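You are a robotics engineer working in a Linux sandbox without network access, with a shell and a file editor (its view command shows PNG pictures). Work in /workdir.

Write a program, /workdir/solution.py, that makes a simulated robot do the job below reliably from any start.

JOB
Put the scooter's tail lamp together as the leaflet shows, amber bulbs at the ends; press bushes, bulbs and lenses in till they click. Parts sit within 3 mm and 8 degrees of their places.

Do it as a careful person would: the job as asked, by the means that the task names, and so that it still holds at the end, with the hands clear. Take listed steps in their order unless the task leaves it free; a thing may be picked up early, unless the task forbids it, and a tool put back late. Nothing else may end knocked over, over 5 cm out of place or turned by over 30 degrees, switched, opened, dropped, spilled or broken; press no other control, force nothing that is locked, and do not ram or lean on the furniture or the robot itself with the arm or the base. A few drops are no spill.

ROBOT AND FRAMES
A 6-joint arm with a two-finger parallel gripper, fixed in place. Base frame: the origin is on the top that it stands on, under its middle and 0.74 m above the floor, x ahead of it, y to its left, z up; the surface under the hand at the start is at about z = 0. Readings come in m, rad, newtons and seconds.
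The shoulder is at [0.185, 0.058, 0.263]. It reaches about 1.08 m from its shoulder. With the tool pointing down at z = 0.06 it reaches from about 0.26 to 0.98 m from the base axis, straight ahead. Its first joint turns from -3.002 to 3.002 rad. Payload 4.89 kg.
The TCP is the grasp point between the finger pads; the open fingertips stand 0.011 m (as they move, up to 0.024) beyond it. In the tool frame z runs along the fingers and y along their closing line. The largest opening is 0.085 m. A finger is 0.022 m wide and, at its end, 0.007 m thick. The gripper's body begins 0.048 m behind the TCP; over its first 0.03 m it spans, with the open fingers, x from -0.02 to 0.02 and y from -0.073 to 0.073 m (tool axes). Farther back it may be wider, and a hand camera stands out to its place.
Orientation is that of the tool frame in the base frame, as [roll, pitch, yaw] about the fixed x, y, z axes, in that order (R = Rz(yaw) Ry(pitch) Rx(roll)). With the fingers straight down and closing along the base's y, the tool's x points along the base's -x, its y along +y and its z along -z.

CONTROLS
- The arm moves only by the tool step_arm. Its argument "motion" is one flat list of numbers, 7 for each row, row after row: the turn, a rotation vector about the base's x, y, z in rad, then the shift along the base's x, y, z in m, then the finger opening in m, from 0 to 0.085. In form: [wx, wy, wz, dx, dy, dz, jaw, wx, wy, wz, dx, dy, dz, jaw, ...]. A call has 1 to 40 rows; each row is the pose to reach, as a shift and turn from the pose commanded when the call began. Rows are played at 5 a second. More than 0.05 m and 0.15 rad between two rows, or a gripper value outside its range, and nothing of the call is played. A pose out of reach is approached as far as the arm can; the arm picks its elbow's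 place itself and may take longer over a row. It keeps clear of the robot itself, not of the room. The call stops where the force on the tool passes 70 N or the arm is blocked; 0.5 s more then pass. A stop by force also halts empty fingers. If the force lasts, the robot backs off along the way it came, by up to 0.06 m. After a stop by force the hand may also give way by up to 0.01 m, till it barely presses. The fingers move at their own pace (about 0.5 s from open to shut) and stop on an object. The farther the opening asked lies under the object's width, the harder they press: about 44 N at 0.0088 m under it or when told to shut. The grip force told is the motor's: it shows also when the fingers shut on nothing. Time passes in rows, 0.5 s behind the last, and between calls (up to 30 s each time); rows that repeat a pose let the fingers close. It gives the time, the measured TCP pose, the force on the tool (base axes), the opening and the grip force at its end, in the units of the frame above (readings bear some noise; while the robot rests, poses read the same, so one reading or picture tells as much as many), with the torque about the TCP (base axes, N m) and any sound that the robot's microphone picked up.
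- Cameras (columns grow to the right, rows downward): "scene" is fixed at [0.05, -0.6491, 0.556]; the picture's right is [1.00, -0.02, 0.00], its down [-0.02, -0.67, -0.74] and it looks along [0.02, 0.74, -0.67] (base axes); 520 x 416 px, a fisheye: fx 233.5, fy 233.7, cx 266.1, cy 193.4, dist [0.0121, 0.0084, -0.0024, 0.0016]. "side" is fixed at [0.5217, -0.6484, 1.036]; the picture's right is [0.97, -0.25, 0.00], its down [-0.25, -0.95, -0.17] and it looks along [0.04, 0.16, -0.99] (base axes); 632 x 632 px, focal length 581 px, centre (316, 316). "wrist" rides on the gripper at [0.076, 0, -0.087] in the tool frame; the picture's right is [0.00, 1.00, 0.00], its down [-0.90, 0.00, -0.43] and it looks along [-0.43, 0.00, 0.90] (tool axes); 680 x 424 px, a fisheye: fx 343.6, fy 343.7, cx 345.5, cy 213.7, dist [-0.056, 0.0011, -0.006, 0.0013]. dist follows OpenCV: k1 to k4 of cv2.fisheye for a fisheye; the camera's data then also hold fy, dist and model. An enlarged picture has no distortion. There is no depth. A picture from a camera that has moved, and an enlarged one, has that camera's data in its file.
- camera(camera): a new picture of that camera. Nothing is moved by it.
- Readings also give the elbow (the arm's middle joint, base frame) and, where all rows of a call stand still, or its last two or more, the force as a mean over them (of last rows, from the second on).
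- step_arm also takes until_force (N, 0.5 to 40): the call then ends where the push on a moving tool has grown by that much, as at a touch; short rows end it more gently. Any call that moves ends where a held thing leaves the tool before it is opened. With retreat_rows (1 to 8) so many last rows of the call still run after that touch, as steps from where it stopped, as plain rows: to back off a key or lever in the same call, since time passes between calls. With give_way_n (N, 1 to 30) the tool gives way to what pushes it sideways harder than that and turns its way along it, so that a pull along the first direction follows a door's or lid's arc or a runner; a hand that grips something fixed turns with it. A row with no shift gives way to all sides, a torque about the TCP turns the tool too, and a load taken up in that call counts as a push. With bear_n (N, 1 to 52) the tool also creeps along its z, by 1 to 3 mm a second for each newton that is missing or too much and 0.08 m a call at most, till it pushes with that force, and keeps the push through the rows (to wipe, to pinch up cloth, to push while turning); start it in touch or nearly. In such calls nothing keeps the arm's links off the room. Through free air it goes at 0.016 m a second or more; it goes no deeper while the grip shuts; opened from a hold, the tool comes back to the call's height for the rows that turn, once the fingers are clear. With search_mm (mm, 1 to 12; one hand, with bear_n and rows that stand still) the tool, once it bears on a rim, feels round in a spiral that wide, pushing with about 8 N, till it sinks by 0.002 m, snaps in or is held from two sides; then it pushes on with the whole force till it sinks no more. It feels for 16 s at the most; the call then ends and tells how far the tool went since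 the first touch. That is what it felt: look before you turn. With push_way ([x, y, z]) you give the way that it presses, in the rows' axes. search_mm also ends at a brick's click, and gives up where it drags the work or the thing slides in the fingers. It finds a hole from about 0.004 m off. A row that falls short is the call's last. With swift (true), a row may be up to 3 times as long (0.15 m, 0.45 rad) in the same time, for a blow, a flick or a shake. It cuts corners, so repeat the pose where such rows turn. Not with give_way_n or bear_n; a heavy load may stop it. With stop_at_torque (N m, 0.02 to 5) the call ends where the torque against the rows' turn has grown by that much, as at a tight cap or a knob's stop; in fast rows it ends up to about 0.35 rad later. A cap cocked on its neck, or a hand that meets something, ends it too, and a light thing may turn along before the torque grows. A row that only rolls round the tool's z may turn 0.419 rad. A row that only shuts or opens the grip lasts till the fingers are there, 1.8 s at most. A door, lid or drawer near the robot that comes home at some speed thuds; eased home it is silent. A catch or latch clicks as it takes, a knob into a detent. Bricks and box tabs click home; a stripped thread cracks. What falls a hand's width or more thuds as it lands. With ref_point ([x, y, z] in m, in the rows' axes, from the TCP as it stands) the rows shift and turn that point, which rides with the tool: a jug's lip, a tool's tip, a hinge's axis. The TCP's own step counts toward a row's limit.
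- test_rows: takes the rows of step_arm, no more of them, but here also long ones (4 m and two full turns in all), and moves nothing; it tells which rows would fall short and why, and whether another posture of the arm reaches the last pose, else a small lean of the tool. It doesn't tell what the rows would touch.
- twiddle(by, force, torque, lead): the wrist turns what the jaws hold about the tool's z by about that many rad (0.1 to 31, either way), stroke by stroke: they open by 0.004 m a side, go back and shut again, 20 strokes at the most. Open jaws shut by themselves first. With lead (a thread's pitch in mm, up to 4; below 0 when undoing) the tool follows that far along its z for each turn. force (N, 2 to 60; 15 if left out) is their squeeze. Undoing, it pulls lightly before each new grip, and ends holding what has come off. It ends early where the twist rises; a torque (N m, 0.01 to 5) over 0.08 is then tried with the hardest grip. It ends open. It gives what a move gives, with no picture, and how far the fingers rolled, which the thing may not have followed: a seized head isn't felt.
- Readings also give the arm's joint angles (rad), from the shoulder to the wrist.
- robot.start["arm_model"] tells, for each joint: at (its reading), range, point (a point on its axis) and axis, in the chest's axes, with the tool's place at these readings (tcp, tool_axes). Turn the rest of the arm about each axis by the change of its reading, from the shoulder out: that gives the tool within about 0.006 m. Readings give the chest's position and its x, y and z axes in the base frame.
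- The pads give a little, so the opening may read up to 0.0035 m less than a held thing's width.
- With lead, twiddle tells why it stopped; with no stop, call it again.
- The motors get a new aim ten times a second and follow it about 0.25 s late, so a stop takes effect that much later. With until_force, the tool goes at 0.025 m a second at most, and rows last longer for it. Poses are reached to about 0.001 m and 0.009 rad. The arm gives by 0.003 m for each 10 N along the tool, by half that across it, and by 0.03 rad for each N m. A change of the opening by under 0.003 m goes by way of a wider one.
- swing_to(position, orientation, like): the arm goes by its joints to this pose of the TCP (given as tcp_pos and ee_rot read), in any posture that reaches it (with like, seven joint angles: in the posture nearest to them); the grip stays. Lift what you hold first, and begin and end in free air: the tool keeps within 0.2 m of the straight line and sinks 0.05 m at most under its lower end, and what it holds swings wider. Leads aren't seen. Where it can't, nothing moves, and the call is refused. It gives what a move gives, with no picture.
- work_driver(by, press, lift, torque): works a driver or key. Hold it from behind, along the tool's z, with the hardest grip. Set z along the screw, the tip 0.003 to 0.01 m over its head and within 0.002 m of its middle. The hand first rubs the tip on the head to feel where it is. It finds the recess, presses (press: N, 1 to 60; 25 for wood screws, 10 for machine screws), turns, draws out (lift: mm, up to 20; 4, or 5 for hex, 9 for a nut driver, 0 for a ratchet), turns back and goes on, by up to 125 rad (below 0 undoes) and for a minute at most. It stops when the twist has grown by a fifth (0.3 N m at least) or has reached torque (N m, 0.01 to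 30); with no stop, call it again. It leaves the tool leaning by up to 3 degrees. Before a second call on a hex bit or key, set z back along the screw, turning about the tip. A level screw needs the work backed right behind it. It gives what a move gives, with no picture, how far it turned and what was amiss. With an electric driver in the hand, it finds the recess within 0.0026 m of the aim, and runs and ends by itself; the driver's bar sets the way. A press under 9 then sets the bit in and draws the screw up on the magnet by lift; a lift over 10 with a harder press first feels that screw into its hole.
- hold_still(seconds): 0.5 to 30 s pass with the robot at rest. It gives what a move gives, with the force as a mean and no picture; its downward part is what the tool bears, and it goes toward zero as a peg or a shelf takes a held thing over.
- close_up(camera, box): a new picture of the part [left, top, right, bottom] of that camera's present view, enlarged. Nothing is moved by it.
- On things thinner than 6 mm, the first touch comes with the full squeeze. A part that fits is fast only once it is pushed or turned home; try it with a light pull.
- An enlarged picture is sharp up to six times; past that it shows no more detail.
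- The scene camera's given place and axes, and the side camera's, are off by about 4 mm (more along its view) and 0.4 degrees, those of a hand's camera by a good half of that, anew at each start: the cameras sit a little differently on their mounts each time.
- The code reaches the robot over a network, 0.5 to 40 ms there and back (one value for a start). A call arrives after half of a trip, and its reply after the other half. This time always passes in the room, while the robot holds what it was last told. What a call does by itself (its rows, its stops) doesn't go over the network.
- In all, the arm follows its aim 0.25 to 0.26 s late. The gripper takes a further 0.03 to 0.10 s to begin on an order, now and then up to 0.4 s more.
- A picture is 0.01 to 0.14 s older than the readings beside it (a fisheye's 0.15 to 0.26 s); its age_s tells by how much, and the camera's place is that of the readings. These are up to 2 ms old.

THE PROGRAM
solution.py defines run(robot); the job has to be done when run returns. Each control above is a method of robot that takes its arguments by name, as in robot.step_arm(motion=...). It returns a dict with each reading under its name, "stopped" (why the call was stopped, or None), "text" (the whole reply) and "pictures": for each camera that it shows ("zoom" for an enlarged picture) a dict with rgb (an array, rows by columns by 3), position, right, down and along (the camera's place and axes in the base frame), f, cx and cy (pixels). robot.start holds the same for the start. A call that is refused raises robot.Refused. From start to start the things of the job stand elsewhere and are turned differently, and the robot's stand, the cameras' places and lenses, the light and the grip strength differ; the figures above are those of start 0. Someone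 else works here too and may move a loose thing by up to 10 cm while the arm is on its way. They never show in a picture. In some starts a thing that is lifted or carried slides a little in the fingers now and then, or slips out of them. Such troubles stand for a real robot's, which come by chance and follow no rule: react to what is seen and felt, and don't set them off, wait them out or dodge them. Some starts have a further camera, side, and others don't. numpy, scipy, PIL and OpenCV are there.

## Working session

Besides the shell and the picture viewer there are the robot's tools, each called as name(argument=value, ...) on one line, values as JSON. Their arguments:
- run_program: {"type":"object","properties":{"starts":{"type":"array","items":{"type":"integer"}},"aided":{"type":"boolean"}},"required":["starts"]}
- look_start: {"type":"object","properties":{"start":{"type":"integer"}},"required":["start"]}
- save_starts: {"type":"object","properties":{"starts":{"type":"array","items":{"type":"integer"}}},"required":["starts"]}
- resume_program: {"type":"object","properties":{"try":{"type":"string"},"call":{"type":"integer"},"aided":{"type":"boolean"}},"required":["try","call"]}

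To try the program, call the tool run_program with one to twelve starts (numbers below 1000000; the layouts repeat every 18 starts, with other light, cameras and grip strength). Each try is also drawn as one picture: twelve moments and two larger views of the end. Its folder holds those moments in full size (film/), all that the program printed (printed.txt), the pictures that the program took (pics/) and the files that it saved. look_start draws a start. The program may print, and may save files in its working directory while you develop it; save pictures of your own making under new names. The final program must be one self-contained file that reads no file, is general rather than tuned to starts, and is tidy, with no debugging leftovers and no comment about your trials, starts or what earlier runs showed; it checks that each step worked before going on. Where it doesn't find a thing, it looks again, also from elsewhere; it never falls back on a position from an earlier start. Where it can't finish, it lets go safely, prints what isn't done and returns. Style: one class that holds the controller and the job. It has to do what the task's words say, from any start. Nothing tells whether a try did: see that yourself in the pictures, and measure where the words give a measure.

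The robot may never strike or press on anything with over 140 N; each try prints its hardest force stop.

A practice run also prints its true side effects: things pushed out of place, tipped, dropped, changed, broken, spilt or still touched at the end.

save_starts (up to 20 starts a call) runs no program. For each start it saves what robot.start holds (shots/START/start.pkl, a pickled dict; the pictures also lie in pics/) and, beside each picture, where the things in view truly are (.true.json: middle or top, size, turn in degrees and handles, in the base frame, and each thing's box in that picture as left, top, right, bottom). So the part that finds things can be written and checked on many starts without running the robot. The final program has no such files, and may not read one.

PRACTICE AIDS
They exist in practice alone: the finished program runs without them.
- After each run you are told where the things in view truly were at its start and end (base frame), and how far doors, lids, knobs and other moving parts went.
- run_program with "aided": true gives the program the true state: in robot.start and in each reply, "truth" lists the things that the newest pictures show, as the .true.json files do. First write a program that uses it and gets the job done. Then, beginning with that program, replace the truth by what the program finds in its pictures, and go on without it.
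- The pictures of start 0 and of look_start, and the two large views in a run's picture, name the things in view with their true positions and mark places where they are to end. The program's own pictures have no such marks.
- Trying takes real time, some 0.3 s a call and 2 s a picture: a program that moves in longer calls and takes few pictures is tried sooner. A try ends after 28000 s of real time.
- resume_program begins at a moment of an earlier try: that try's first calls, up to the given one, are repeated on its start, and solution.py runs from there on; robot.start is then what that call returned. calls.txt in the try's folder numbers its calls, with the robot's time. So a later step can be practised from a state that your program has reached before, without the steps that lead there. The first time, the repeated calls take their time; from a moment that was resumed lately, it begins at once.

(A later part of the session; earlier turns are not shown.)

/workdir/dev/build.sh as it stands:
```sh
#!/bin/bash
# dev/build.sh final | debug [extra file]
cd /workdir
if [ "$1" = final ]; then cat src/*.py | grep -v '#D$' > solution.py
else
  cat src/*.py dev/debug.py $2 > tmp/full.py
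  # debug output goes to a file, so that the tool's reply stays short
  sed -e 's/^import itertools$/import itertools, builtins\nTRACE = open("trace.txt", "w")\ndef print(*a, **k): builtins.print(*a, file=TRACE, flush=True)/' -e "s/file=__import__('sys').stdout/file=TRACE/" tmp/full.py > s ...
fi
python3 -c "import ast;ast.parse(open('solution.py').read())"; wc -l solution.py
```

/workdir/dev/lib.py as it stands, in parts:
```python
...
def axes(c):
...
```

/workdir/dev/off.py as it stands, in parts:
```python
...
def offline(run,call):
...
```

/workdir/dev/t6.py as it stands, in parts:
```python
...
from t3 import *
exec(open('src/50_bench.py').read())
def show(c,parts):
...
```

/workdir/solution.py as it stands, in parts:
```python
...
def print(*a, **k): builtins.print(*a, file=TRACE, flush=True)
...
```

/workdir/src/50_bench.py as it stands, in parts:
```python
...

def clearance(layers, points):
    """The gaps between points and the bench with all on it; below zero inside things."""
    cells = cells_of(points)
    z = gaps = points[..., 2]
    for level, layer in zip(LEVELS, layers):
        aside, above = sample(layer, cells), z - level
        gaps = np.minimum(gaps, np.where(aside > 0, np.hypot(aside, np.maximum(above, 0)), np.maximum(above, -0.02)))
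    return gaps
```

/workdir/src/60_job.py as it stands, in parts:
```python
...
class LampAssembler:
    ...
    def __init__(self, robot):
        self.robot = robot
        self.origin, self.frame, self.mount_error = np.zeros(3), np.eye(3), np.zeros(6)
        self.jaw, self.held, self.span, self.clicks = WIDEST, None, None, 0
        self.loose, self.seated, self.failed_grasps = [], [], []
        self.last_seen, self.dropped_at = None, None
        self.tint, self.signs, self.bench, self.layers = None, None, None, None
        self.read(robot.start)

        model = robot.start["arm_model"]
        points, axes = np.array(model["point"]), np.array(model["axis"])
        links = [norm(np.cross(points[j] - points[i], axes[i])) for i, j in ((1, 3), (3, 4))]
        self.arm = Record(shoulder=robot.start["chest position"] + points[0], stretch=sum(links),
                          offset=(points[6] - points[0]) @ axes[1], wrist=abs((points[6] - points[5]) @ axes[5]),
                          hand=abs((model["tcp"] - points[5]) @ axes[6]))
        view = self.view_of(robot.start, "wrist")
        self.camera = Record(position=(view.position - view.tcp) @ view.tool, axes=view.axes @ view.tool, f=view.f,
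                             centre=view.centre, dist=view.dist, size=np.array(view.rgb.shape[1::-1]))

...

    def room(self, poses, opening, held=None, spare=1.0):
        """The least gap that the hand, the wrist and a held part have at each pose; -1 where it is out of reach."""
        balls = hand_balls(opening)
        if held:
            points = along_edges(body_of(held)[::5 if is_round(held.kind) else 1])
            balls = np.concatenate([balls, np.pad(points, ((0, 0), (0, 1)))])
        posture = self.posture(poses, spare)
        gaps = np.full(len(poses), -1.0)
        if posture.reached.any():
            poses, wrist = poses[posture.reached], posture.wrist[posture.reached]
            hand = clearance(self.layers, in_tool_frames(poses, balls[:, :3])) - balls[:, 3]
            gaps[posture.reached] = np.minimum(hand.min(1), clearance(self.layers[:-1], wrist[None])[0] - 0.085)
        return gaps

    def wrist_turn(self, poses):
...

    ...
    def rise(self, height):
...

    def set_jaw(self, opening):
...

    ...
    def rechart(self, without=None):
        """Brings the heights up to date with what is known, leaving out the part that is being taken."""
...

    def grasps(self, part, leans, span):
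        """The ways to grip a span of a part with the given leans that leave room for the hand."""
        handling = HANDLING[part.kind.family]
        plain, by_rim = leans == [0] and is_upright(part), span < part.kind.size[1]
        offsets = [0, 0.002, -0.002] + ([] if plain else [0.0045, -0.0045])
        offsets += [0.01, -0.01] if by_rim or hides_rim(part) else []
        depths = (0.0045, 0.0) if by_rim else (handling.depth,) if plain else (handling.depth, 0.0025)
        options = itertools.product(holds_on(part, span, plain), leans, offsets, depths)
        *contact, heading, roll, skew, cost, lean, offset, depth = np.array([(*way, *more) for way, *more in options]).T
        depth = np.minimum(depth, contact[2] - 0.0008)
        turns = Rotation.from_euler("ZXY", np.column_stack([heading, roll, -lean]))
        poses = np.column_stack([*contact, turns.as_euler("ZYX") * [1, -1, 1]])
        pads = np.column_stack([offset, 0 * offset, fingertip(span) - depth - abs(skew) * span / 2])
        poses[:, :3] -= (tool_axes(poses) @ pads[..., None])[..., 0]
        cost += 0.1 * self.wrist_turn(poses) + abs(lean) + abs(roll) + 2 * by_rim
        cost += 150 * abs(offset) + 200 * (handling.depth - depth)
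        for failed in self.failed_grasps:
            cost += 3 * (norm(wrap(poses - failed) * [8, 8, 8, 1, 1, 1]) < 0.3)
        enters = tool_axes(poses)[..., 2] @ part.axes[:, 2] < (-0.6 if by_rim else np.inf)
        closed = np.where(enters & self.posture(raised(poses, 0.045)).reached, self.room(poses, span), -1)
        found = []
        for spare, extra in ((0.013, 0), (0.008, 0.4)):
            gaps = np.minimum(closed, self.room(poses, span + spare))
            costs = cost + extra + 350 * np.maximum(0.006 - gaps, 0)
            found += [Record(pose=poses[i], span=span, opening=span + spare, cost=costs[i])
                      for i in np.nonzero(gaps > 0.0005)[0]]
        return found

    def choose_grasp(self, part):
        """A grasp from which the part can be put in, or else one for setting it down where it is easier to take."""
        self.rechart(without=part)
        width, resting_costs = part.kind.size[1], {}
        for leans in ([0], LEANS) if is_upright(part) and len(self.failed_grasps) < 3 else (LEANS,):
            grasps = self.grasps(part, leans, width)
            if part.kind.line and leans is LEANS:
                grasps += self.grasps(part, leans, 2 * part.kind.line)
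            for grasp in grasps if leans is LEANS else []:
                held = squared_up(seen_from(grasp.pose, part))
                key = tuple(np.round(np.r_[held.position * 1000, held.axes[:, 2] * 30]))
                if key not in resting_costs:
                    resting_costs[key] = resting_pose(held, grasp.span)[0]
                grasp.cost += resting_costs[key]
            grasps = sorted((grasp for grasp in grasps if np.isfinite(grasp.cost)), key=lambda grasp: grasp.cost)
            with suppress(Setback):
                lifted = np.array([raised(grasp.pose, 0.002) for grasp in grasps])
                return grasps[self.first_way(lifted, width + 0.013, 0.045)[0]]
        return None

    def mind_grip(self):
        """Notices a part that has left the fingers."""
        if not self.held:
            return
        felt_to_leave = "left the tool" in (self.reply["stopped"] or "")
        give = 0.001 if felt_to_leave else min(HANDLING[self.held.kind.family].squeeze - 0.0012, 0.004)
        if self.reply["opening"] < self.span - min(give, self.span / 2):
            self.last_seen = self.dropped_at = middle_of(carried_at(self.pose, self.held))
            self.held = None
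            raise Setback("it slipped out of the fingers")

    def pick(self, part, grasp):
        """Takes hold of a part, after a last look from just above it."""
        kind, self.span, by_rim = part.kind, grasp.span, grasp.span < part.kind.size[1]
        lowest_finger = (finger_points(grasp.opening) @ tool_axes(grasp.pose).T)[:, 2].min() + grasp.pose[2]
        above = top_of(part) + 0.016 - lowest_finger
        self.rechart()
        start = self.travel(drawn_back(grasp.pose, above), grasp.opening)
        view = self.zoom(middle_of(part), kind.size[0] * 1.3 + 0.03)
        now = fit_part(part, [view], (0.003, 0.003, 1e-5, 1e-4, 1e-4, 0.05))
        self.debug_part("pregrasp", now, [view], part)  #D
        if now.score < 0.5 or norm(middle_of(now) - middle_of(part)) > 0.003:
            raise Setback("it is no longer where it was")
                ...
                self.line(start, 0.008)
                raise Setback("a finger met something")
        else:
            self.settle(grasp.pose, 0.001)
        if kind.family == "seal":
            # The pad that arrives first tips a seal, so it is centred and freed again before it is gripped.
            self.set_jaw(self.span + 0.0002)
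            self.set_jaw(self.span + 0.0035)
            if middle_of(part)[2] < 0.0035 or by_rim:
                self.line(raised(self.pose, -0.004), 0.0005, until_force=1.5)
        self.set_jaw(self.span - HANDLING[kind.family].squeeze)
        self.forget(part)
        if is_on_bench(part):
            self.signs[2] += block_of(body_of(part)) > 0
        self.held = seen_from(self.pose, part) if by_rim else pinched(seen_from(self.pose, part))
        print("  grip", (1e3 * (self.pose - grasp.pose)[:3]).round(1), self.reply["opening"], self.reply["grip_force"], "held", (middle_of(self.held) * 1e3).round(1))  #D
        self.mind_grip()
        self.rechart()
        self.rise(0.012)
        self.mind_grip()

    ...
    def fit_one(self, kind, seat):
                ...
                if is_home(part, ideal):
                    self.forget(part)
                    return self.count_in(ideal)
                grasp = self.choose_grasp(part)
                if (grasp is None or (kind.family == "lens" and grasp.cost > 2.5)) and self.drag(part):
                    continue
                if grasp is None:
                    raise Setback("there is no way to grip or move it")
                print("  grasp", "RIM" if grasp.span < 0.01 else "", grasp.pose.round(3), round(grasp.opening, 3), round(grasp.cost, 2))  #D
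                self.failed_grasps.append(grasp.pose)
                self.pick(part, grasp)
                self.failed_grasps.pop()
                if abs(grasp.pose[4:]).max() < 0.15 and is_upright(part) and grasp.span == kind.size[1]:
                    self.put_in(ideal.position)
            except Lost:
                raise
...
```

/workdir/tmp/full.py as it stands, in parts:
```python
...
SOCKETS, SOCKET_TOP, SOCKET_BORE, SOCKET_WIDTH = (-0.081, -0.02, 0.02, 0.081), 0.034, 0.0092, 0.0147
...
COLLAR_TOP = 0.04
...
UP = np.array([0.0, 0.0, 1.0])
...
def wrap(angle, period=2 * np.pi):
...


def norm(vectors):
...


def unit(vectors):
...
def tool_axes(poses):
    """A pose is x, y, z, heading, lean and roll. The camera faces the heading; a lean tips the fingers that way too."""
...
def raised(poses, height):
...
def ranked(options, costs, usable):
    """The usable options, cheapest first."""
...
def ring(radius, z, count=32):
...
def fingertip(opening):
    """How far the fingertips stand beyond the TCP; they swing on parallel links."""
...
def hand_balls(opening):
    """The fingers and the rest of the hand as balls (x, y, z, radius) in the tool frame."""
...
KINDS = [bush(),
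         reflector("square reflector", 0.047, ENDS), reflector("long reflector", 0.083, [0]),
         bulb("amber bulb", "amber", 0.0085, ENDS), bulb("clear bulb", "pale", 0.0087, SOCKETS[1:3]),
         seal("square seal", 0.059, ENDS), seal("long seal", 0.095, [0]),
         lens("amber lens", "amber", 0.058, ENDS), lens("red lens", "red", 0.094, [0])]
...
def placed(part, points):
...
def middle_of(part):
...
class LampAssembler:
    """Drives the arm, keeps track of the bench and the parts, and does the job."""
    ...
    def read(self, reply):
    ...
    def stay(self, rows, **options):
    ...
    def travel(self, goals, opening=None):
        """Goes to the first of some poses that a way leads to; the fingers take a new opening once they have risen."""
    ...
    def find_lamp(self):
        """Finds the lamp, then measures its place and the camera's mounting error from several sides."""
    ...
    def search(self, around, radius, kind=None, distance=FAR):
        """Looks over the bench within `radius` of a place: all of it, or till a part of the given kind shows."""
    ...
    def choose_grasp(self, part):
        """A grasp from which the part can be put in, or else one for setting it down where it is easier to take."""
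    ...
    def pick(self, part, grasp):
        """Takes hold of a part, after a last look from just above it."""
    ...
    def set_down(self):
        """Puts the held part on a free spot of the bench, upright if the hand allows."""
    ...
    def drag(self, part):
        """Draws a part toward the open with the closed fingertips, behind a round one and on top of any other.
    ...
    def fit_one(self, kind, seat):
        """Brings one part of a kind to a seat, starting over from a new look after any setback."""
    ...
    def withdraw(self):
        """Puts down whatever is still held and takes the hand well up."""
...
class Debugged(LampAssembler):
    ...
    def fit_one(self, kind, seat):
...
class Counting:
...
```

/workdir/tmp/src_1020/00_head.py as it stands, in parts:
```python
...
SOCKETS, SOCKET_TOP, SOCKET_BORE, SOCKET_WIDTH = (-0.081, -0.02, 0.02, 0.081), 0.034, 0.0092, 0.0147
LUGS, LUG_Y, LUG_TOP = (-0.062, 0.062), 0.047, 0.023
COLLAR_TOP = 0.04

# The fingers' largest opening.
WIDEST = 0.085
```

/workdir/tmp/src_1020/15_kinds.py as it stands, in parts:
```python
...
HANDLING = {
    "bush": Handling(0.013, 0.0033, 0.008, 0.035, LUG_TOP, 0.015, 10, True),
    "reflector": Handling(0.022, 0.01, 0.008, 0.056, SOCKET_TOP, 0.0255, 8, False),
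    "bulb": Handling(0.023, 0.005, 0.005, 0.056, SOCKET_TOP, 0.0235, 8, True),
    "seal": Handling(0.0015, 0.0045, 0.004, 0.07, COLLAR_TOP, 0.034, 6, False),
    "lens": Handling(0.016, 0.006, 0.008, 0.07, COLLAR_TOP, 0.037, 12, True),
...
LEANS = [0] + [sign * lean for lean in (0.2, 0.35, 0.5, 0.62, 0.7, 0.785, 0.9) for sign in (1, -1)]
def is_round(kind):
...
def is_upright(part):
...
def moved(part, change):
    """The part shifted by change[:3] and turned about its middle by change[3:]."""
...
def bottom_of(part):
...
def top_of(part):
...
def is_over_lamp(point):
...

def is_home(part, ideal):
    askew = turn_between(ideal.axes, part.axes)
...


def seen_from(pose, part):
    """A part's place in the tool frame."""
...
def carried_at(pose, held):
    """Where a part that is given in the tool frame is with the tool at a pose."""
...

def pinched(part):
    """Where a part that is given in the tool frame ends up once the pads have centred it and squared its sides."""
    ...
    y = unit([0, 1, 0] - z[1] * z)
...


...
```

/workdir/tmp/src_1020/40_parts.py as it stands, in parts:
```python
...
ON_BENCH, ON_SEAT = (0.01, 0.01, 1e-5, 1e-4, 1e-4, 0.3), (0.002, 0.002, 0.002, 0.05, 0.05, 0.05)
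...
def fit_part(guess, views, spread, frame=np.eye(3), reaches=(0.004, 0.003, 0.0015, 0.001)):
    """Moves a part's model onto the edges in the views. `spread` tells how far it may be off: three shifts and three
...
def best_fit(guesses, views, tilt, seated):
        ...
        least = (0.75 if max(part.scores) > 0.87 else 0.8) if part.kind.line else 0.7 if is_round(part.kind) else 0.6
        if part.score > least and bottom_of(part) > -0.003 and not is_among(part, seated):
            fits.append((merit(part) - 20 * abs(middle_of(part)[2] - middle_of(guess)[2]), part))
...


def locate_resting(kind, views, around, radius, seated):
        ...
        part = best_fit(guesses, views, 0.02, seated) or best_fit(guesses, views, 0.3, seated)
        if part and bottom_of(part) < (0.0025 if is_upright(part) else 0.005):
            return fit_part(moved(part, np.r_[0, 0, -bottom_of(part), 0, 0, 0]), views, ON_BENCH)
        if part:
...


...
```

View /workdir/tmp/v.png

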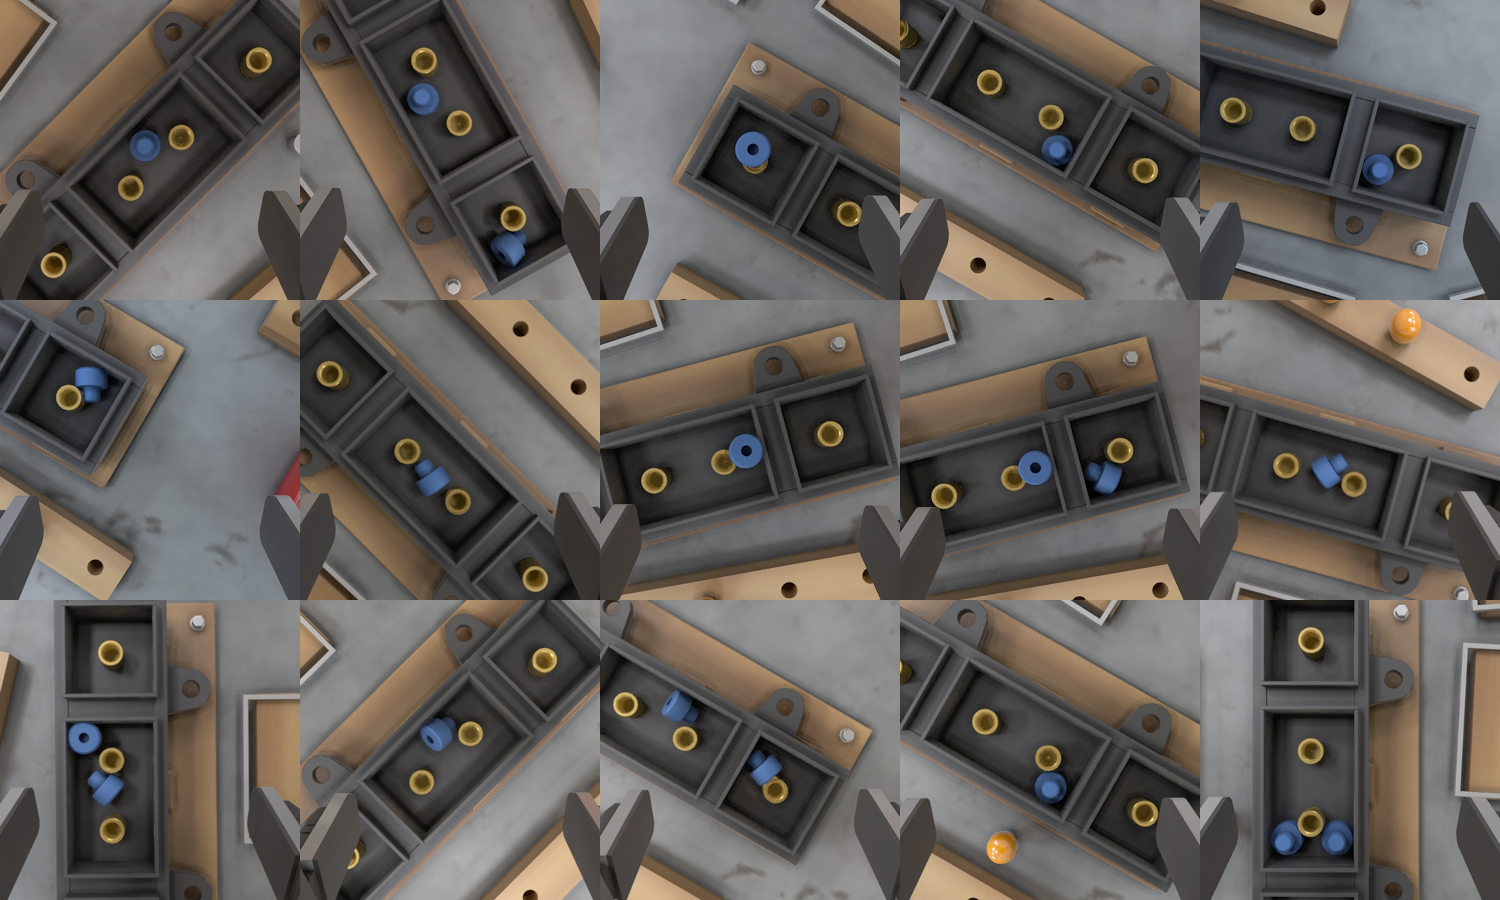

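```bash
cd /workdir; cat > dev/t42.py <<'E'
import sys; sys.path.insert(0,'dev')
exec(open('dev/off.py').read())
def room_in_wells(points):
    x, y, z = abs(points[..., 0]), abs(points[..., 1]), points[..., 2]
    to_wall = np.minimum(np.maximum(0.042 - x, 0.024 - abs(x - 0.081)), 0.024 - y) + 0.001 * (z > SOCKET_TOP)
    to_socket = np.minimum(np.hypot(x - 0.02, y), np.hypot(x - 0.081, y)) - SOCKET_WIDTH / 2
    return np.minimum.reduce([np.maximum(to_wall, z - COLLAR_TOP), np.maximum(to_socket, z - SOCKET_TOP), z - 0.02])
K=KINDS[0]
CLOUD=np.concatenate([ring(r,z,32) for r,zs in ((.009,np.linspace(.0086,.0172,7)),(.0049,np.linspace(0,.0086,7)),(.007,(.0086,.0177)),(.0083,(.0177,)),(.004,(.0177,)),(.002,(0,.0177))) for z in zs])
def mk(m,z):
    z=unit(np.array(z,float)); y=unit(np.cross(z,[.3,.5,.1])); A=np.stack([np.cross(y,z),y,z],-1)
    return Record(kind=K,position=np.array(m)/1e3-z*.009,axes=A)
REAL=[mk(*a) for a in [([2.1,10.8,28.8],[0,0,-1]),([-94.7,7.5,28.2],[0,.87,.48]),([-86,4.3,43],[0,0,1]),([32,-14.7,28.8],[0,0,-1]),([-66.4,11.9,28.8],[0,0,-1]),([87.8,12,29],[-.47,.88,0]),([1.4,1.2,29],[-.98,.19,0]),([32.6,2.3,34.3],[0,0,1]),([68,-12,29],[.75,-.66,0]),([-4.6,-4.7,29],[.64,.77,0]),([-32.8,-14.6,29],[0,0,1]),([9.2,13.9,28.6],[-.88,.04,.475]),([67.2,8,29],[.926,-.375,0]),([29.7,-14.4,28.8],[0,0,-1]),([30,14.6,28.8],[0,0,-1]),([-33.4,12.7,29],[.59,-.81,0])]]
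def fpts(half):  # half: (n,) -> n x m x 3 with z=0 at the tips
    base=np.array([[x,y*t,-b] for b,t in ((0,.007),(.005,.007),(.01,.007),(.015,.0075),(.02,.009)) for x in np.linspace(-.011,.011,7) for y in (0,1)])
    P=base[None]+half[:,None,None]*[0,1,0]
    return np.concatenate([P,P*[1,-1,1]],1)
def plan(part,leans=(0,),rolls=(0,),spare=.0007,firm=.45):
    m=middle_of(part); C=placed(part,CLOUD)-m
    off,dep=[a.ravel() for a in np.meshgrid(np.arange(-.017,.0171,.001),np.arange(-.008,.0061,.001))]
    best=(-1,)
    for h,l,r in itertools.product(np.arange(24)*np.pi/24,leans,rolls):
        A=tool_axes(np.array([0,0,0,h,l,r])); u,v,w=(C@A).T
        def ext(s):
            c=(abs(u-off[:,None])<.011-s)&(w<dep[:,None]-s)
            return np.where(c,v,-1).max(1),np.where(c,-v,-1).max(1),c
        a,b,c=ext(0); a2,b2,c2=ext(.002)
        # opposed: some pair of near-extreme points lies opposite
        slope=np.maximum(a-a2,b-b2)/.002
        ok=(slope<firm*1.0+.2)&(a+b>.006)
        if not ok.any(): continue
        a,b,o,d,sl,c=a[ok],b[ok],off[ok],dep[ok],slope[ok],c[ok]
        def cen(s,e):
            W=c*np.exp(np.minimum(s*v-e[:,None],0)/.001); return (W@np.stack([u,w],1))/W.sum(1)[:,None]
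        skew=norm(cen(1,a)-cen(-1,b))/(a+b)
        tip=m+np.stack([o,(a-b)/2,d],1)@A.T
        g=np.minimum(room_in_wells(tip[:,None]+fpts((a+b)/2+spare)@A.T).min(1),room_in_wells(tip[:,None]+fpts((a+b)/2-.0005)@A.T).min(1))
        g=np.where(skew<firm,g,-1)
        i=g.argmax()
        if g[i]>best[0]: best=(g[i],np.degrees(h),l,r,o[i]*1e3,tip[i,2]*1e3,(a+b)[i]*1e3,sl[i],skew[i])
    return np.r_[best[0]*1e3,best[1:]].round(1)
if __name__=='__main__':
  for p in REAL:
    print((middle_of(p)*1e3).round(),p.axes[:,2].round(1),'in %.1f'%(room_in_wells(placed(p,CLOUD)).min()*1e3))
    print('    ',plan(p),plan(p,(.4,-.4,.8,-.8)),plan(p,(0,.5,-.5),(.3,-.3,.6,-.6)))
E
time OMP_NUM_THREADS=1 python3 dev/t42.py
```

```text
[ 2. 11. 29.] [ 0.  0. -1.] in 0.1
     [ 1.6  0.   0.   0.   2.  34.8  9.8  0.   0. ] [  4.4 120.   -0.4   0.   13.   38.5   9.8   0.1   0. ] [  4.7 127.5  -0.5  -0.3  15.   39.   10.1   0.6   0.1]
[-95.   8.  28.] [0.  0.9 0.5] in -0.4
     [  0.5 150.    0.    0.   13.   25.2  21.9   0.5   0.1] [ 1.9  0.  -0.8  0.  14.  40.3 11.5  0.6  0.1] [  2.2 157.5  -0.5  -0.3  13.   39.3  10.9   0.4   0.1]
[-86.   4.  43.] [0. 0. 1.] in 0.0
     [  9.    0.    0.    0.  -15.   49.   14.9   0.6   0. ] [ 11.  135.   -0.4   0.   17.   52.4  15.9   0.5   0. ] [  8.9 172.5  -0.5  -0.3   5.   50.8  17.4   0.6   0.2]
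[ 32. -15.  29.] [ 0.  0. -1.] in 0.1
     [  0.8 127.5   0.    0.  -11.   34.8   9.7   0.4   0. ] [  1.8 135.    0.4   0.  -15.   37.4   9.6   0.6   0. ] [  1.5 135.    0.5   0.3 -16.   38.7   9.1   0.6   0.1]
[-66.  12.  29.] [ 0.  0. -1.] in 0.1
     [ 0.8  7.5  0.   0.  12.  34.8  9.4  0.5  0. ] [ 2.9 37.5 -0.4  0.  15.  38.3  9.6  0.6  0. ] [ 1.8 30.  -0.5  0.3 15.  39.  10.2  0.6  0.1]
[88. 12. 29.] [-0.5  0.9  0. ] in -0.6
     [ 2.  60.   0.   0.  12.  26.  21.6  0.5  0. ] [ 2.  82.5 -0.4  0.   8.  36.7 17.2  0.5  0.1] [ 1.8 67.5  0.  -0.3  9.  33.8 14.1  0.5  0.1]
[ 1.  1. 29.] [-1.   0.2  0. ] in 0.0
     [ 3.9  0.   0.   0.   1.  29.  19.2  0.4  0.1] [  5.3 172.5   0.8   0.  -11.   36.9  17.7   0.6   0. ] [  5.2 165.   -0.5  -0.3   9.   36.7  16.    0.6   0. ]
[33.  2. 34.] [0. 0. 1.] in -0.1
     [ 6.3  0.   0.   0.  15.  40.3 14.9  0.6  0. ] [ 6.1  7.5 -0.4  0.  14.  43.4 17.9  0.2  0. ] [ 4.4  7.5 -0.5  0.3 12.  42.9 19.2  0.6  0.1]
[ 68. -12.  29.] [ 0.8 -0.7  0. ] in -0.2
     [  1.   45.    0.    0.  -12.   35.    9.4   0.3   0. ] [  3.   52.5   0.4   0.  -15.   38.5   9.3   0.3   0. ] [  1.4  52.5   0.5   0.3 -16.   38.4  10.7   0.3   0.1]
[-5. -5. 29.] [0.6 0.8 0. ] in 0.0
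     [ 2.7  7.5  0.   0.  -9.  28.  19.9  0.5  0.1] [  6.9 172.5  -0.8   0.   16.   41.9  12.    0.5   0.1] [  5.6 150.    0.5   0.3 -10.   38.3  11.7   0.6   0.2]
[-33. -15.  29.] [0. 0. 1.] in 0.0
     [  1.   45.    0.    0.  -15.   35.   14.9   0.6   0. ] [  1.5  45.    0.4   0.  -17.   36.5  15.9   0.5   0. ] [  0.3  45.    0.5  -0.3 -17.   37.5  16.    0.6   0.1]
[ 9. 14. 29.] [-0.9  0.   0.5] in 0.0
     [ 0.6 82.5  0.   0.   3.  34.6 11.6  0.6  0.2] [ 3.3 97.5 -0.4  0.  11.  37.5 11.8  0.6  0.1] [  2.5 112.5  -0.5  -0.3  13.   35.1  19.    0.6   0.1]
[67.  8. 29.] [ 0.9 -0.4  0. ] in -0.3
     [  1.1 142.5   0.    0.   14.   28.   19.3   0.5   0. ] [  1.7  75.    0.8   0.  -17.   40.5   9.7   0.3   0.1] [  1.1 142.5  -0.5  -0.3  17.   34.9  17.8   0.5   0. ]
[ 30. -14.  29.] [ 0.  0. -1.] in 0.1
     [  0.8  97.5   0.    0.  -12.   34.8   9.4   0.5   0. ] [  2.9 127.5   0.4   0.  -15.   38.3   9.6   0.6   0. ] [  1.7 120.    0.5  -0.3 -15.   39.   10.2   0.6   0.1]
[30. 15. 29.] [ 0.  0. -1.] in 0.1
     [ 0.8 45.   0.   0.  11.  34.8  9.7  0.3  0. ] [ 2.9 52.5 -0.4  0.  15.  38.3  9.6  0.6  0. ] [ 1.6 60.  -0.5 -0.3 15.  39.  10.1  0.6  0.1]
[-33.  13.  29.] [ 0.6 -0.8  0. ] in -0.7
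     [  0.5 142.5   0.    0.   15.   30.   18.6   0.5   0.1] [ 1.8 15.  -0.8  0.  15.  41.9 10.8  0.4  0.1] [  0.1 172.5  -0.5  -0.3  13.   37.9  14.2   0.6   0.1]
real	0m50.654s
user	0m48.926s
sys	0m0.173s
```

```bash
cd /workdir; cp -r src tmp/src_1200; python3 - <<'E'
import re
def sub(f,a,b,n=1):
    s=open(f).read(); assert s.count(a)==n,(f,a,s.count(a)); open(f,'w').write(s.replace(a,b))
sub('src/00_head.py',"COLLAR_TOP = 0.04\n","COLLAR_TOP, WELL_FLOOR, WELL_HALF, LONG_WELL_HALF = 0.04, 0.02, 0.024, 0.042\n")
sub('src/15_kinds.py','''def is_home(part, ideal):''','''def is_in_well(part):
    return is_round(part.kind) and is_over_lamp(middle_of(part)) and bottom_of(part) < COLLAR_TOP


def height_of(part):
    """How far a part's lowest point is over the bench, or over the floor of the well that it has fallen into."""
    return bottom_of(part) - WELL_FLOOR * is_in_well(part)


def is_home(part, ideal):''')
sub('src/15_kinds.py','''def pinched(part):''','''def nips_on(part, axes):
    """The ways to nip a round part with as little as the corners of the pads, for one orientation of the tool.
    Gives the places between the fingertips, the widths that are caught, and how unsure the holds are."""
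    rings = [piece.reshape(-1, 24, 3) for piece in part.kind.pieces]
    skin = np.concatenate([np.linspace(a, b, 7) for piece in rings for a, b in zip(piece, piece[1:])]).reshape(-1, 3)
    x, y, z = ((placed(part, skin) - middle_of(part)) @ axes).T
    aside, depth = np.mgrid[-24:25, -16:9].reshape(2, -1, 1) / 1000
    overlap = np.minimum(0.011 - abs(x - aside), depth - z)
    reach, inner, innermost = (np.array([np.where(overlap > margin, side * y, -1).max(1) for side in (1, -1)])
                               for margin in (0, 0.002, 0.0035))
    contacts = [(overlap > 0) & (side * y > far[:, None] - 0.0005) for side, far in zip((1, -1), reach)]
    first, second = (touch @ np.column_stack([x, z]) / (touch.sum(1)[:, None] + 1e-9) for touch in contacts)
    spans = reach.sum(0)
    slope, skew = (reach - inner).max(0) / 0.002, norm(first - second) / abs(spans)
    doubt = slope + 2 * skew + np.minimum((reach - innermost).max(0) / 0.007, 0.8)
    tips = middle_of(part) + np.column_stack([aside, (reach[0] - reach[1]) / 2, depth]) @ axes.T
    holding = (spans > 0.006) & (slope < 0.8) & (skew < 0.45)
    return tips[holding], spans[holding], doubt[holding]


def pinched(part):''')
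sub('src/40_parts.py',"if part.score > least and bottom_of(part) > -0.003 and","if part.score > least and height_of(part) > -0.003 and")
sub('src/40_parts.py','''        if part and bottom_of(part) < (0.0025 if is_upright(part) else 0.005):
            return fit_part(moved(part, np.r_[0, 0, -bottom_of(part), 0, 0, 0]), views, ON_BENCH)''','''        if part and height_of(part) < (0.0025 if is_upright(part) or is_in_well(part) else 0.005):
            return fit_part(moved(part, np.r_[0, 0, -height_of(part), 0, 0, 0]), views, ON_BENCH)''')
s=open('src/50_bench.py').read()
sub('src/50_bench.py','''def clearance(layers, points):''','''def clearance_in_wells(points, seated):
    """The exact gaps between points and the wells' walls, floors and sockets, with what is seated there."""
    x, y, z = np.moveaxis(points, -1, 0)
    to_wall = np.maximum(LONG_WELL_HALF - abs(x), WELL_HALF - abs(abs(x) - SOCKETS[-1]))
    to_wall = np.minimum(to_wall, WELL_HALF - abs(y))
    rim = max([top_of(part) for part in seated if part.kind.family == "reflector"], default=COLLAR_TOP)
    to_wall += 0.001 * (z > SOCKET_TOP) if rim == COLLAR_TOP else np.interp(z, (WELL_FLOOR, rim), (-0.007, -0.002))
    posts = [(place, SOCKET_WIDTH / 2, SOCKET_TOP) for place in SOCKETS]
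    posts += [(part.position[0], 0.009, top_of(part)) for part in seated if part.kind.family == "bulb"]
    to_posts = [np.maximum(np.hypot(x - place, y) - radius, z - top) for place, radius, top in posts]
    return np.minimum.reduce([np.maximum(to_wall, z - rim), z - WELL_FLOOR, *to_posts])


def clearance(layers, points):''')
J='src/60_job.py'
sub(J,'''    def room(self, poses, opening, held=None, spare=1.0):
        """The least gap that the hand, the wrist and a held part have at each pose; -1 where it is out of reach."""
        balls = hand_balls(opening)
''','''    def room(self, poses, opening, held=None, spare=1.0, with_tips=True):
        """The least gap that the hand, the wrist and a held part have at each pose; -1 where it is out of reach."""
        balls = hand_balls(opening)
        balls = balls[with_tips | (balls[:, 2] < 0)]
''')
sub(J,'''            found += [Record(pose=poses[i], span=span, opening=span + spare, cost=costs[i])
                      for i in np.nonzero(gaps > 0.0005)[0]]
        return found
''','''            found += [Record(pose=poses[i], span=span, opening=span + spare, squeeze=handling.squeeze, cost=costs[i])
                      for i in np.nonzero(gaps > 0.0005)[0]]
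        return found

    def nips(self, part):
        """The ways to nip a part that has fallen into a well: for each orientation of the hand, the surest one."""
        pad = np.array([[x, y, -back] for x in np.linspace(-0.011, 0.011, 7) for y in (0, 0.007)
                        for back in (0, 0.005, 0.01, 0.016, 0.024)])
        found = []
        for heading, lean in itertools.product(np.arange(24) * np.pi / 24, (0, 0.25, -0.25, 0.5, -0.5, 0.75, -0.75)):
            axes = tool_axes(np.array([0, 0, 0, heading, lean, 0]))
            tips, spans, doubt = nips_on(part, axes)

            def gaps(spare):
                finger = pad + (spans[:, None, None] + spare) * [0, 0.5, 0]
                points = tips[:, None] + np.hstack([finger, finger * [1, -1, 1]]) @ axes.T
                return clearance_in_wells(points, self.seated).min(1)

            for spare, extra in ((0.004, 0), (0.002, 0.5)) if len(tips) else ():
                least = np.minimum(gaps(spare), gaps(-0.001))
                costs = doubt + extra + 0.3 * abs(lean) + np.interp(least, (-0.002, 0, 0.001, 0.003), (8, 2, 0.7, 0))
                i = costs.argmin()
                found += [Record(pose=np.r_[tips[i] - fingertip(spans[i]) * axes[:, 2], *way, 0], span=spans[i],
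                                 opening=spans[i] + spare, squeeze=0.0035, cost=costs[i],
                                 note=(round(least[i] * 1e3, 1), round(doubt[i], 2), round(tips[i][2] * 1e3, 1)),  #D
                                 )
                          for way in ((heading, lean), (heading + np.pi, -lean)) if least[i] > -0.001]
        poses = np.reshape([nip.pose for nip in found], (-1, 6))
        for nip, more in zip(found, 0.1 * self.wrist_turn(poses) + self.retry_cost(poses) / 3):
            nip.cost += more
        return list(itertools.compress(found, self.room(poses, 0.025, with_tips=False) > 0.002))
''')
sub(J,'''        cost += 150 * abs(offset) + 200 * (handling.depth - depth)
        for failed in self.failed_grasps:
            cost += 3 * (norm(wrap(poses - failed) * [8, 8, 8, 1, 1, 1]) < 0.3)
''','''        cost += 150 * abs(offset) + 200 * (handling.depth - depth) + self.retry_cost(poses)
''')
sub(J,'''    def grasps(self, part, leans, span):''','''    def retry_cost(self, poses):
        return sum(3 * (norm(wrap(poses - failed) * [8, 8, 8, 1, 1, 1]) < 0.3) for failed in self.failed_grasps)

    def grasps(self, part, leans, span):''')
sub(J,'''            grasps = sorted((grasp for grasp in grasps if np.isfinite(grasp.cost)), key=lambda grasp: grasp.cost)
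''','''            grasps += self.nips(part) if leans is LEANS and is_in_well(part) else []
            grasps = sorted((grasp for grasp in grasps if np.isfinite(grasp.cost)), key=lambda grasp: grasp.cost)
''')
sub(J,"min(HANDLING[self.held.kind.family].squeeze - 0.0012, 0.004)","min(self.squeeze - 0.0012, 0.004)")
sub(J,'''        kind, self.span, by_rim = part.kind, grasp.span, grasp.span < part.kind.size[1]
''','''        kind, self.span, self.squeeze, partly = part.kind, grasp.span, grasp.squeeze, grasp.span != part.kind.size[1]
''')
sub(J,"if middle_of(part)[2] < 0.0035 or by_rim:","if middle_of(part)[2] < 0.0035 or partly:")
sub(J,"self.set_jaw(self.span - HANDLING[kind.family].squeeze)","self.set_jaw(self.span - self.squeeze)")
sub(J,"seen_from(self.pose, part) if by_rim else","seen_from(self.pose, part) if partly else")
sub(J,"        self.rise(0.012)\n        self.mind_grip()","        self.rise(0.026 if is_in_well(part) else 0.012)\n        self.mind_grip()")
sub(J,"self.jaw, self.held, self.span, self.clicks = WIDEST, None, None, 0","self.jaw, self.held, self.span, self.squeeze, self.clicks = WIDEST, None, None, None, 0")
sub(J,'''round(grasp.opening, 3), round(grasp.cost, 2))  #D''','''round(grasp.opening, 3), round(grasp.cost, 2), vars(grasp).get("note", ""))  #D''')
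E
cat > dev/t43.py <<'E'
import sys; sys.path.insert(0,'dev')
exec(open('dev/t42.py').read().split("def fpts")[0])
job=offline('053_start0',103); job.seated=[]; job.reply['joint angles']=list(job.reply['joint angles'])
import time
for p in REAL:
    t=time.time(); job.rechart(); g=sorted(job.nips(p),key=lambda g:g.cost)
    print((middle_of(p)*1e3).round(),p.axes[:,2].round(1),len(g),'%.1fs'%(time.time()-t),*[(np.degrees(x.pose[3:5]).round().tolist(),round(x.span*1e3,1),round((x.opening-x.span)*1e3),round(x.cost,2),[float(v) for v in x.note]) for x in g[:1]])
E
ls runs/053_start0/state*; OMP_NUM_THREADS=1 python3 dev/t43.py 2>&1 | sed 's/np.float64//g'
```

```text
runs/053_start0/state_103.pkl.gz
runs/053_start0/state_206.pkl.gz
src:364: RuntimeWarning: invalid value encountered in divide
[ 2. 11. 29.] [ 0.  0. -1.] 606 4.5s ([105.0, -29.0], (9.8), 4, (0.25), [2.9, 0.03, 37.1])
[-95.   8.  28.] [0.  0.9 0.5] 167 3.7s ([0.0, 29.0], (9.6), 4, (1.8), [2.4, 1.3, 36.9])
[-86.   4.  43.] [0. 0. 1.] 612 4.8s ([75.0, 0.0], (18.0), 4, (0.02), [7.0, 0.01, 47.0])
[ 32. -15.  29.] [ 0.  0. -1.] 145 3.9s ([135.0, 14.0], (9.8), 2, (2.1), [0.9, 0.59, 34.9])
[-66.  12.  29.] [ 0.  0. -1.] 273 4.3s ([38.0, -14.0], (9.7), 4, (1.2), [1.1, 0.42, 34.7])
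[88. 12. 29.] [-0.5  0.9  0. ] 212 3.4s ([60.0, -14.0], (21.6), 4, (1.8), [1.0, 1.01, 32.0])
[ 1.  1. 29.] [-1.   0.2  0. ] 597 3.6s ([352.0, 0.0], (18.4), 4, (0.49), [3.1, 0.36, 24.0])
[33.  2. 34.] [0. 0. 1.] 614 4.3s ([7.0, 0.0], (17.9), 4, (0.12), [3.1, 0.02, 38.3])
[ 68. -12.  29.] [ 0.8 -0.7  0. ] 192 3.4s ([52.0, 14.0], (9.4), 4, (1.57), [1.6, 0.99, 37.1])
[-5. -5. 29.] [0.6 0.8 0. ] 508 3.4s ([142.0, 14.0], (9.4), 4, (0.71), [2.3, 0.25, 35.6])
[-33. -15.  29.] [0. 0. 1.] 46 4.4s ([45.0, 14.0], (15.6), 4, (2.01), [1.1, 1.25, 35.1])
[ 9. 14. 29.] [-0.9  0.   0.5] 198 3.9s ([90.0, -43.0], (9.5), 4, (1.43), [2.2, 0.93, 38.3])
[67.  8. 29.] [ 0.9 -0.4  0. ] 444 3.6s ([150.0, 0.0], (18.5), 4, (1.39), [0.8, 0.33, 26.0])
[ 30. -14.  29.] [ 0.  0. -1.] 343 4.8s ([128.0, 14.0], (9.7), 4, (1.21), [1.1, 0.37, 35.6])
[30. 15. 29.] [ 0.  0. -1.] 321 4.2s ([52.0, -14.0], (9.7), 4, (1.25), [0.9, 0.37, 35.6])
[-33.  13.  29.] [ 0.6 -0.8  0. ] 173 3.6s ([38.0, 43.0], (9.2), 4, (2.4), [0.7, 0.98, 42.2])
```

```bash
cd /workdir; sed -i 's/norm(first - second) \/ abs(spans)/norm(first - second) \/ spans.clip(0.001)/' src/15_kinds.py; cat > dev/well.py <<'E'

import random, inspect
class Done(Exception): pass
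class Welling(Debugged):
    """Practice only: lets a round part fall over the wells."""
    staged = False
    def stage(self, kind):
        self.staged = False
        for _ in range(6):
          with suppress(Setback):
            if self.held: self.set_down()
            part = self.find(kind); self.last_seen = middle_of(part)
            grasp = self.choose_grasp(part)
            if grasp is None:
                if self.drag(part): continue
                return None
            self.pick(part, grasp)
            x, y = self.dice.uniform(-.1, .1), self.dice.uniform(-.021, .021)
            pose = self.pose * [0, 0, 1, 0, 1, 1]; pose = raised(pose, self.dice.uniform(.05, .065) + .012 * (kind.family == 'bulb') - bottom_of(carried_at(pose, self.held)))
            poses = np.array([pose + [x, y, 0, h * np.pi / 4, 0, 0] for h in range(8)])
            self.travel(ranked(poses, self.wrist_turn(poses), self.room(poses, .04) > 0.004))
            self.held = None; self.set_jaw(self.span + .016); self.stay(2)
            print('  DROPPED at', round(x * 1e3), round(y * 1e3), 'call', self.robot.calls)
            self.dropped_at = np.array([x, y, .05]); self.staged = True; self.first = True
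            return True
    def find(self, kind):
        if self.staged and self.first: self.last_seen, self.first = self.dropped_at, False
        part = super().find(kind)
        if self.staged and not is_over_lamp(middle_of(part)): print('  OUT'); raise Done
        return part
    def put_in(self, seat): self.set_down()
def make(robot): return Welling(Counting(robot))
def go(job):
    job.dice = random.Random(SEED + int(job.reply["tcp_pos"][1] * 1e4))
    job.find_lamp(); job.search(np.zeros(3), 0.42)
    kind = KINDS[KIND]
    if KIND:
        for k in KINDS[1:3]:
            for seat in k.seats: Debugged.put_in, Welling.put_in = LampAssembler.put_in, LampAssembler.put_in; job.fit_one(k, seat)
        Welling.put_in = lambda self, seat: self.set_down()
    for k in range(ROUNDS):
        print('\n== round', k)
        job.kind_now = kind; job.last_seen = None; job.failed_grasps = []
        try:
            if job.stage(kind): job.fit_one(kind, (0, .3, 0))
        except Done: pass
        except Setback as s: print('GAVE UP', s); break
    job.withdraw()
SEED, KIND, ROUNDS = 1, 0, 4
E
cat > dev/wells.py <<'E'
import sys,re,glob
for d in sorted(glob.glob('runs/%s_*'%sys.argv[1])):
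    T=open(d+'/trace.txt').read()
    for sec in T.split('\n== round')[1:]:
        after=sec.split('DROPPED')[-1]; out=[]
        for l in after.split('\n'):
            if 'examined NONE' in l: out.append('none')
            elif 'examined' in l:
                m=re.search(r'\] \[(.*?)\] z \[(.*?)\]',l); e=re.search(r'err \[(.*?)\] tilt (\d+)',l)
                out.append('(%s t%d%s)'%(','.join(str(round(float(x))) for x in m[1].split()),round(__import__('math').degrees(__import__('math').acos(float(m[2].split()[2])))),'/%s e%s'%(e[2],','.join(e[1].split())) if e else ''))
            elif 'grasp' in l and 'pregrasp' not in l: out.append('NIP'+re.sub('np.float64| |[()]','',l[l.index('('):]) if '(' in l else 'g')
            elif '  grip' in l: out.append('o%.1f'%(1e3*float(l.split(']')[1].split()[0])))
            elif 'set down' in l: out.append('down')
            elif ' drag' in l: out.append('drag')
            elif 'trying again' in l: out.append('<%s>'%l.split(': ')[1][:14])
            elif 'GAVE UP' in l or 'Error' in l or 'OUT' in l: out.append(l.strip())
        print(d[5:],sec[:2],' '.join(out)[:int(sys.argv[2])] if 'DROPPED' in sec else '----'+sec[-200:])
E
dev/build.sh debug dev/well.py
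```

```text
1930 solution.py
```

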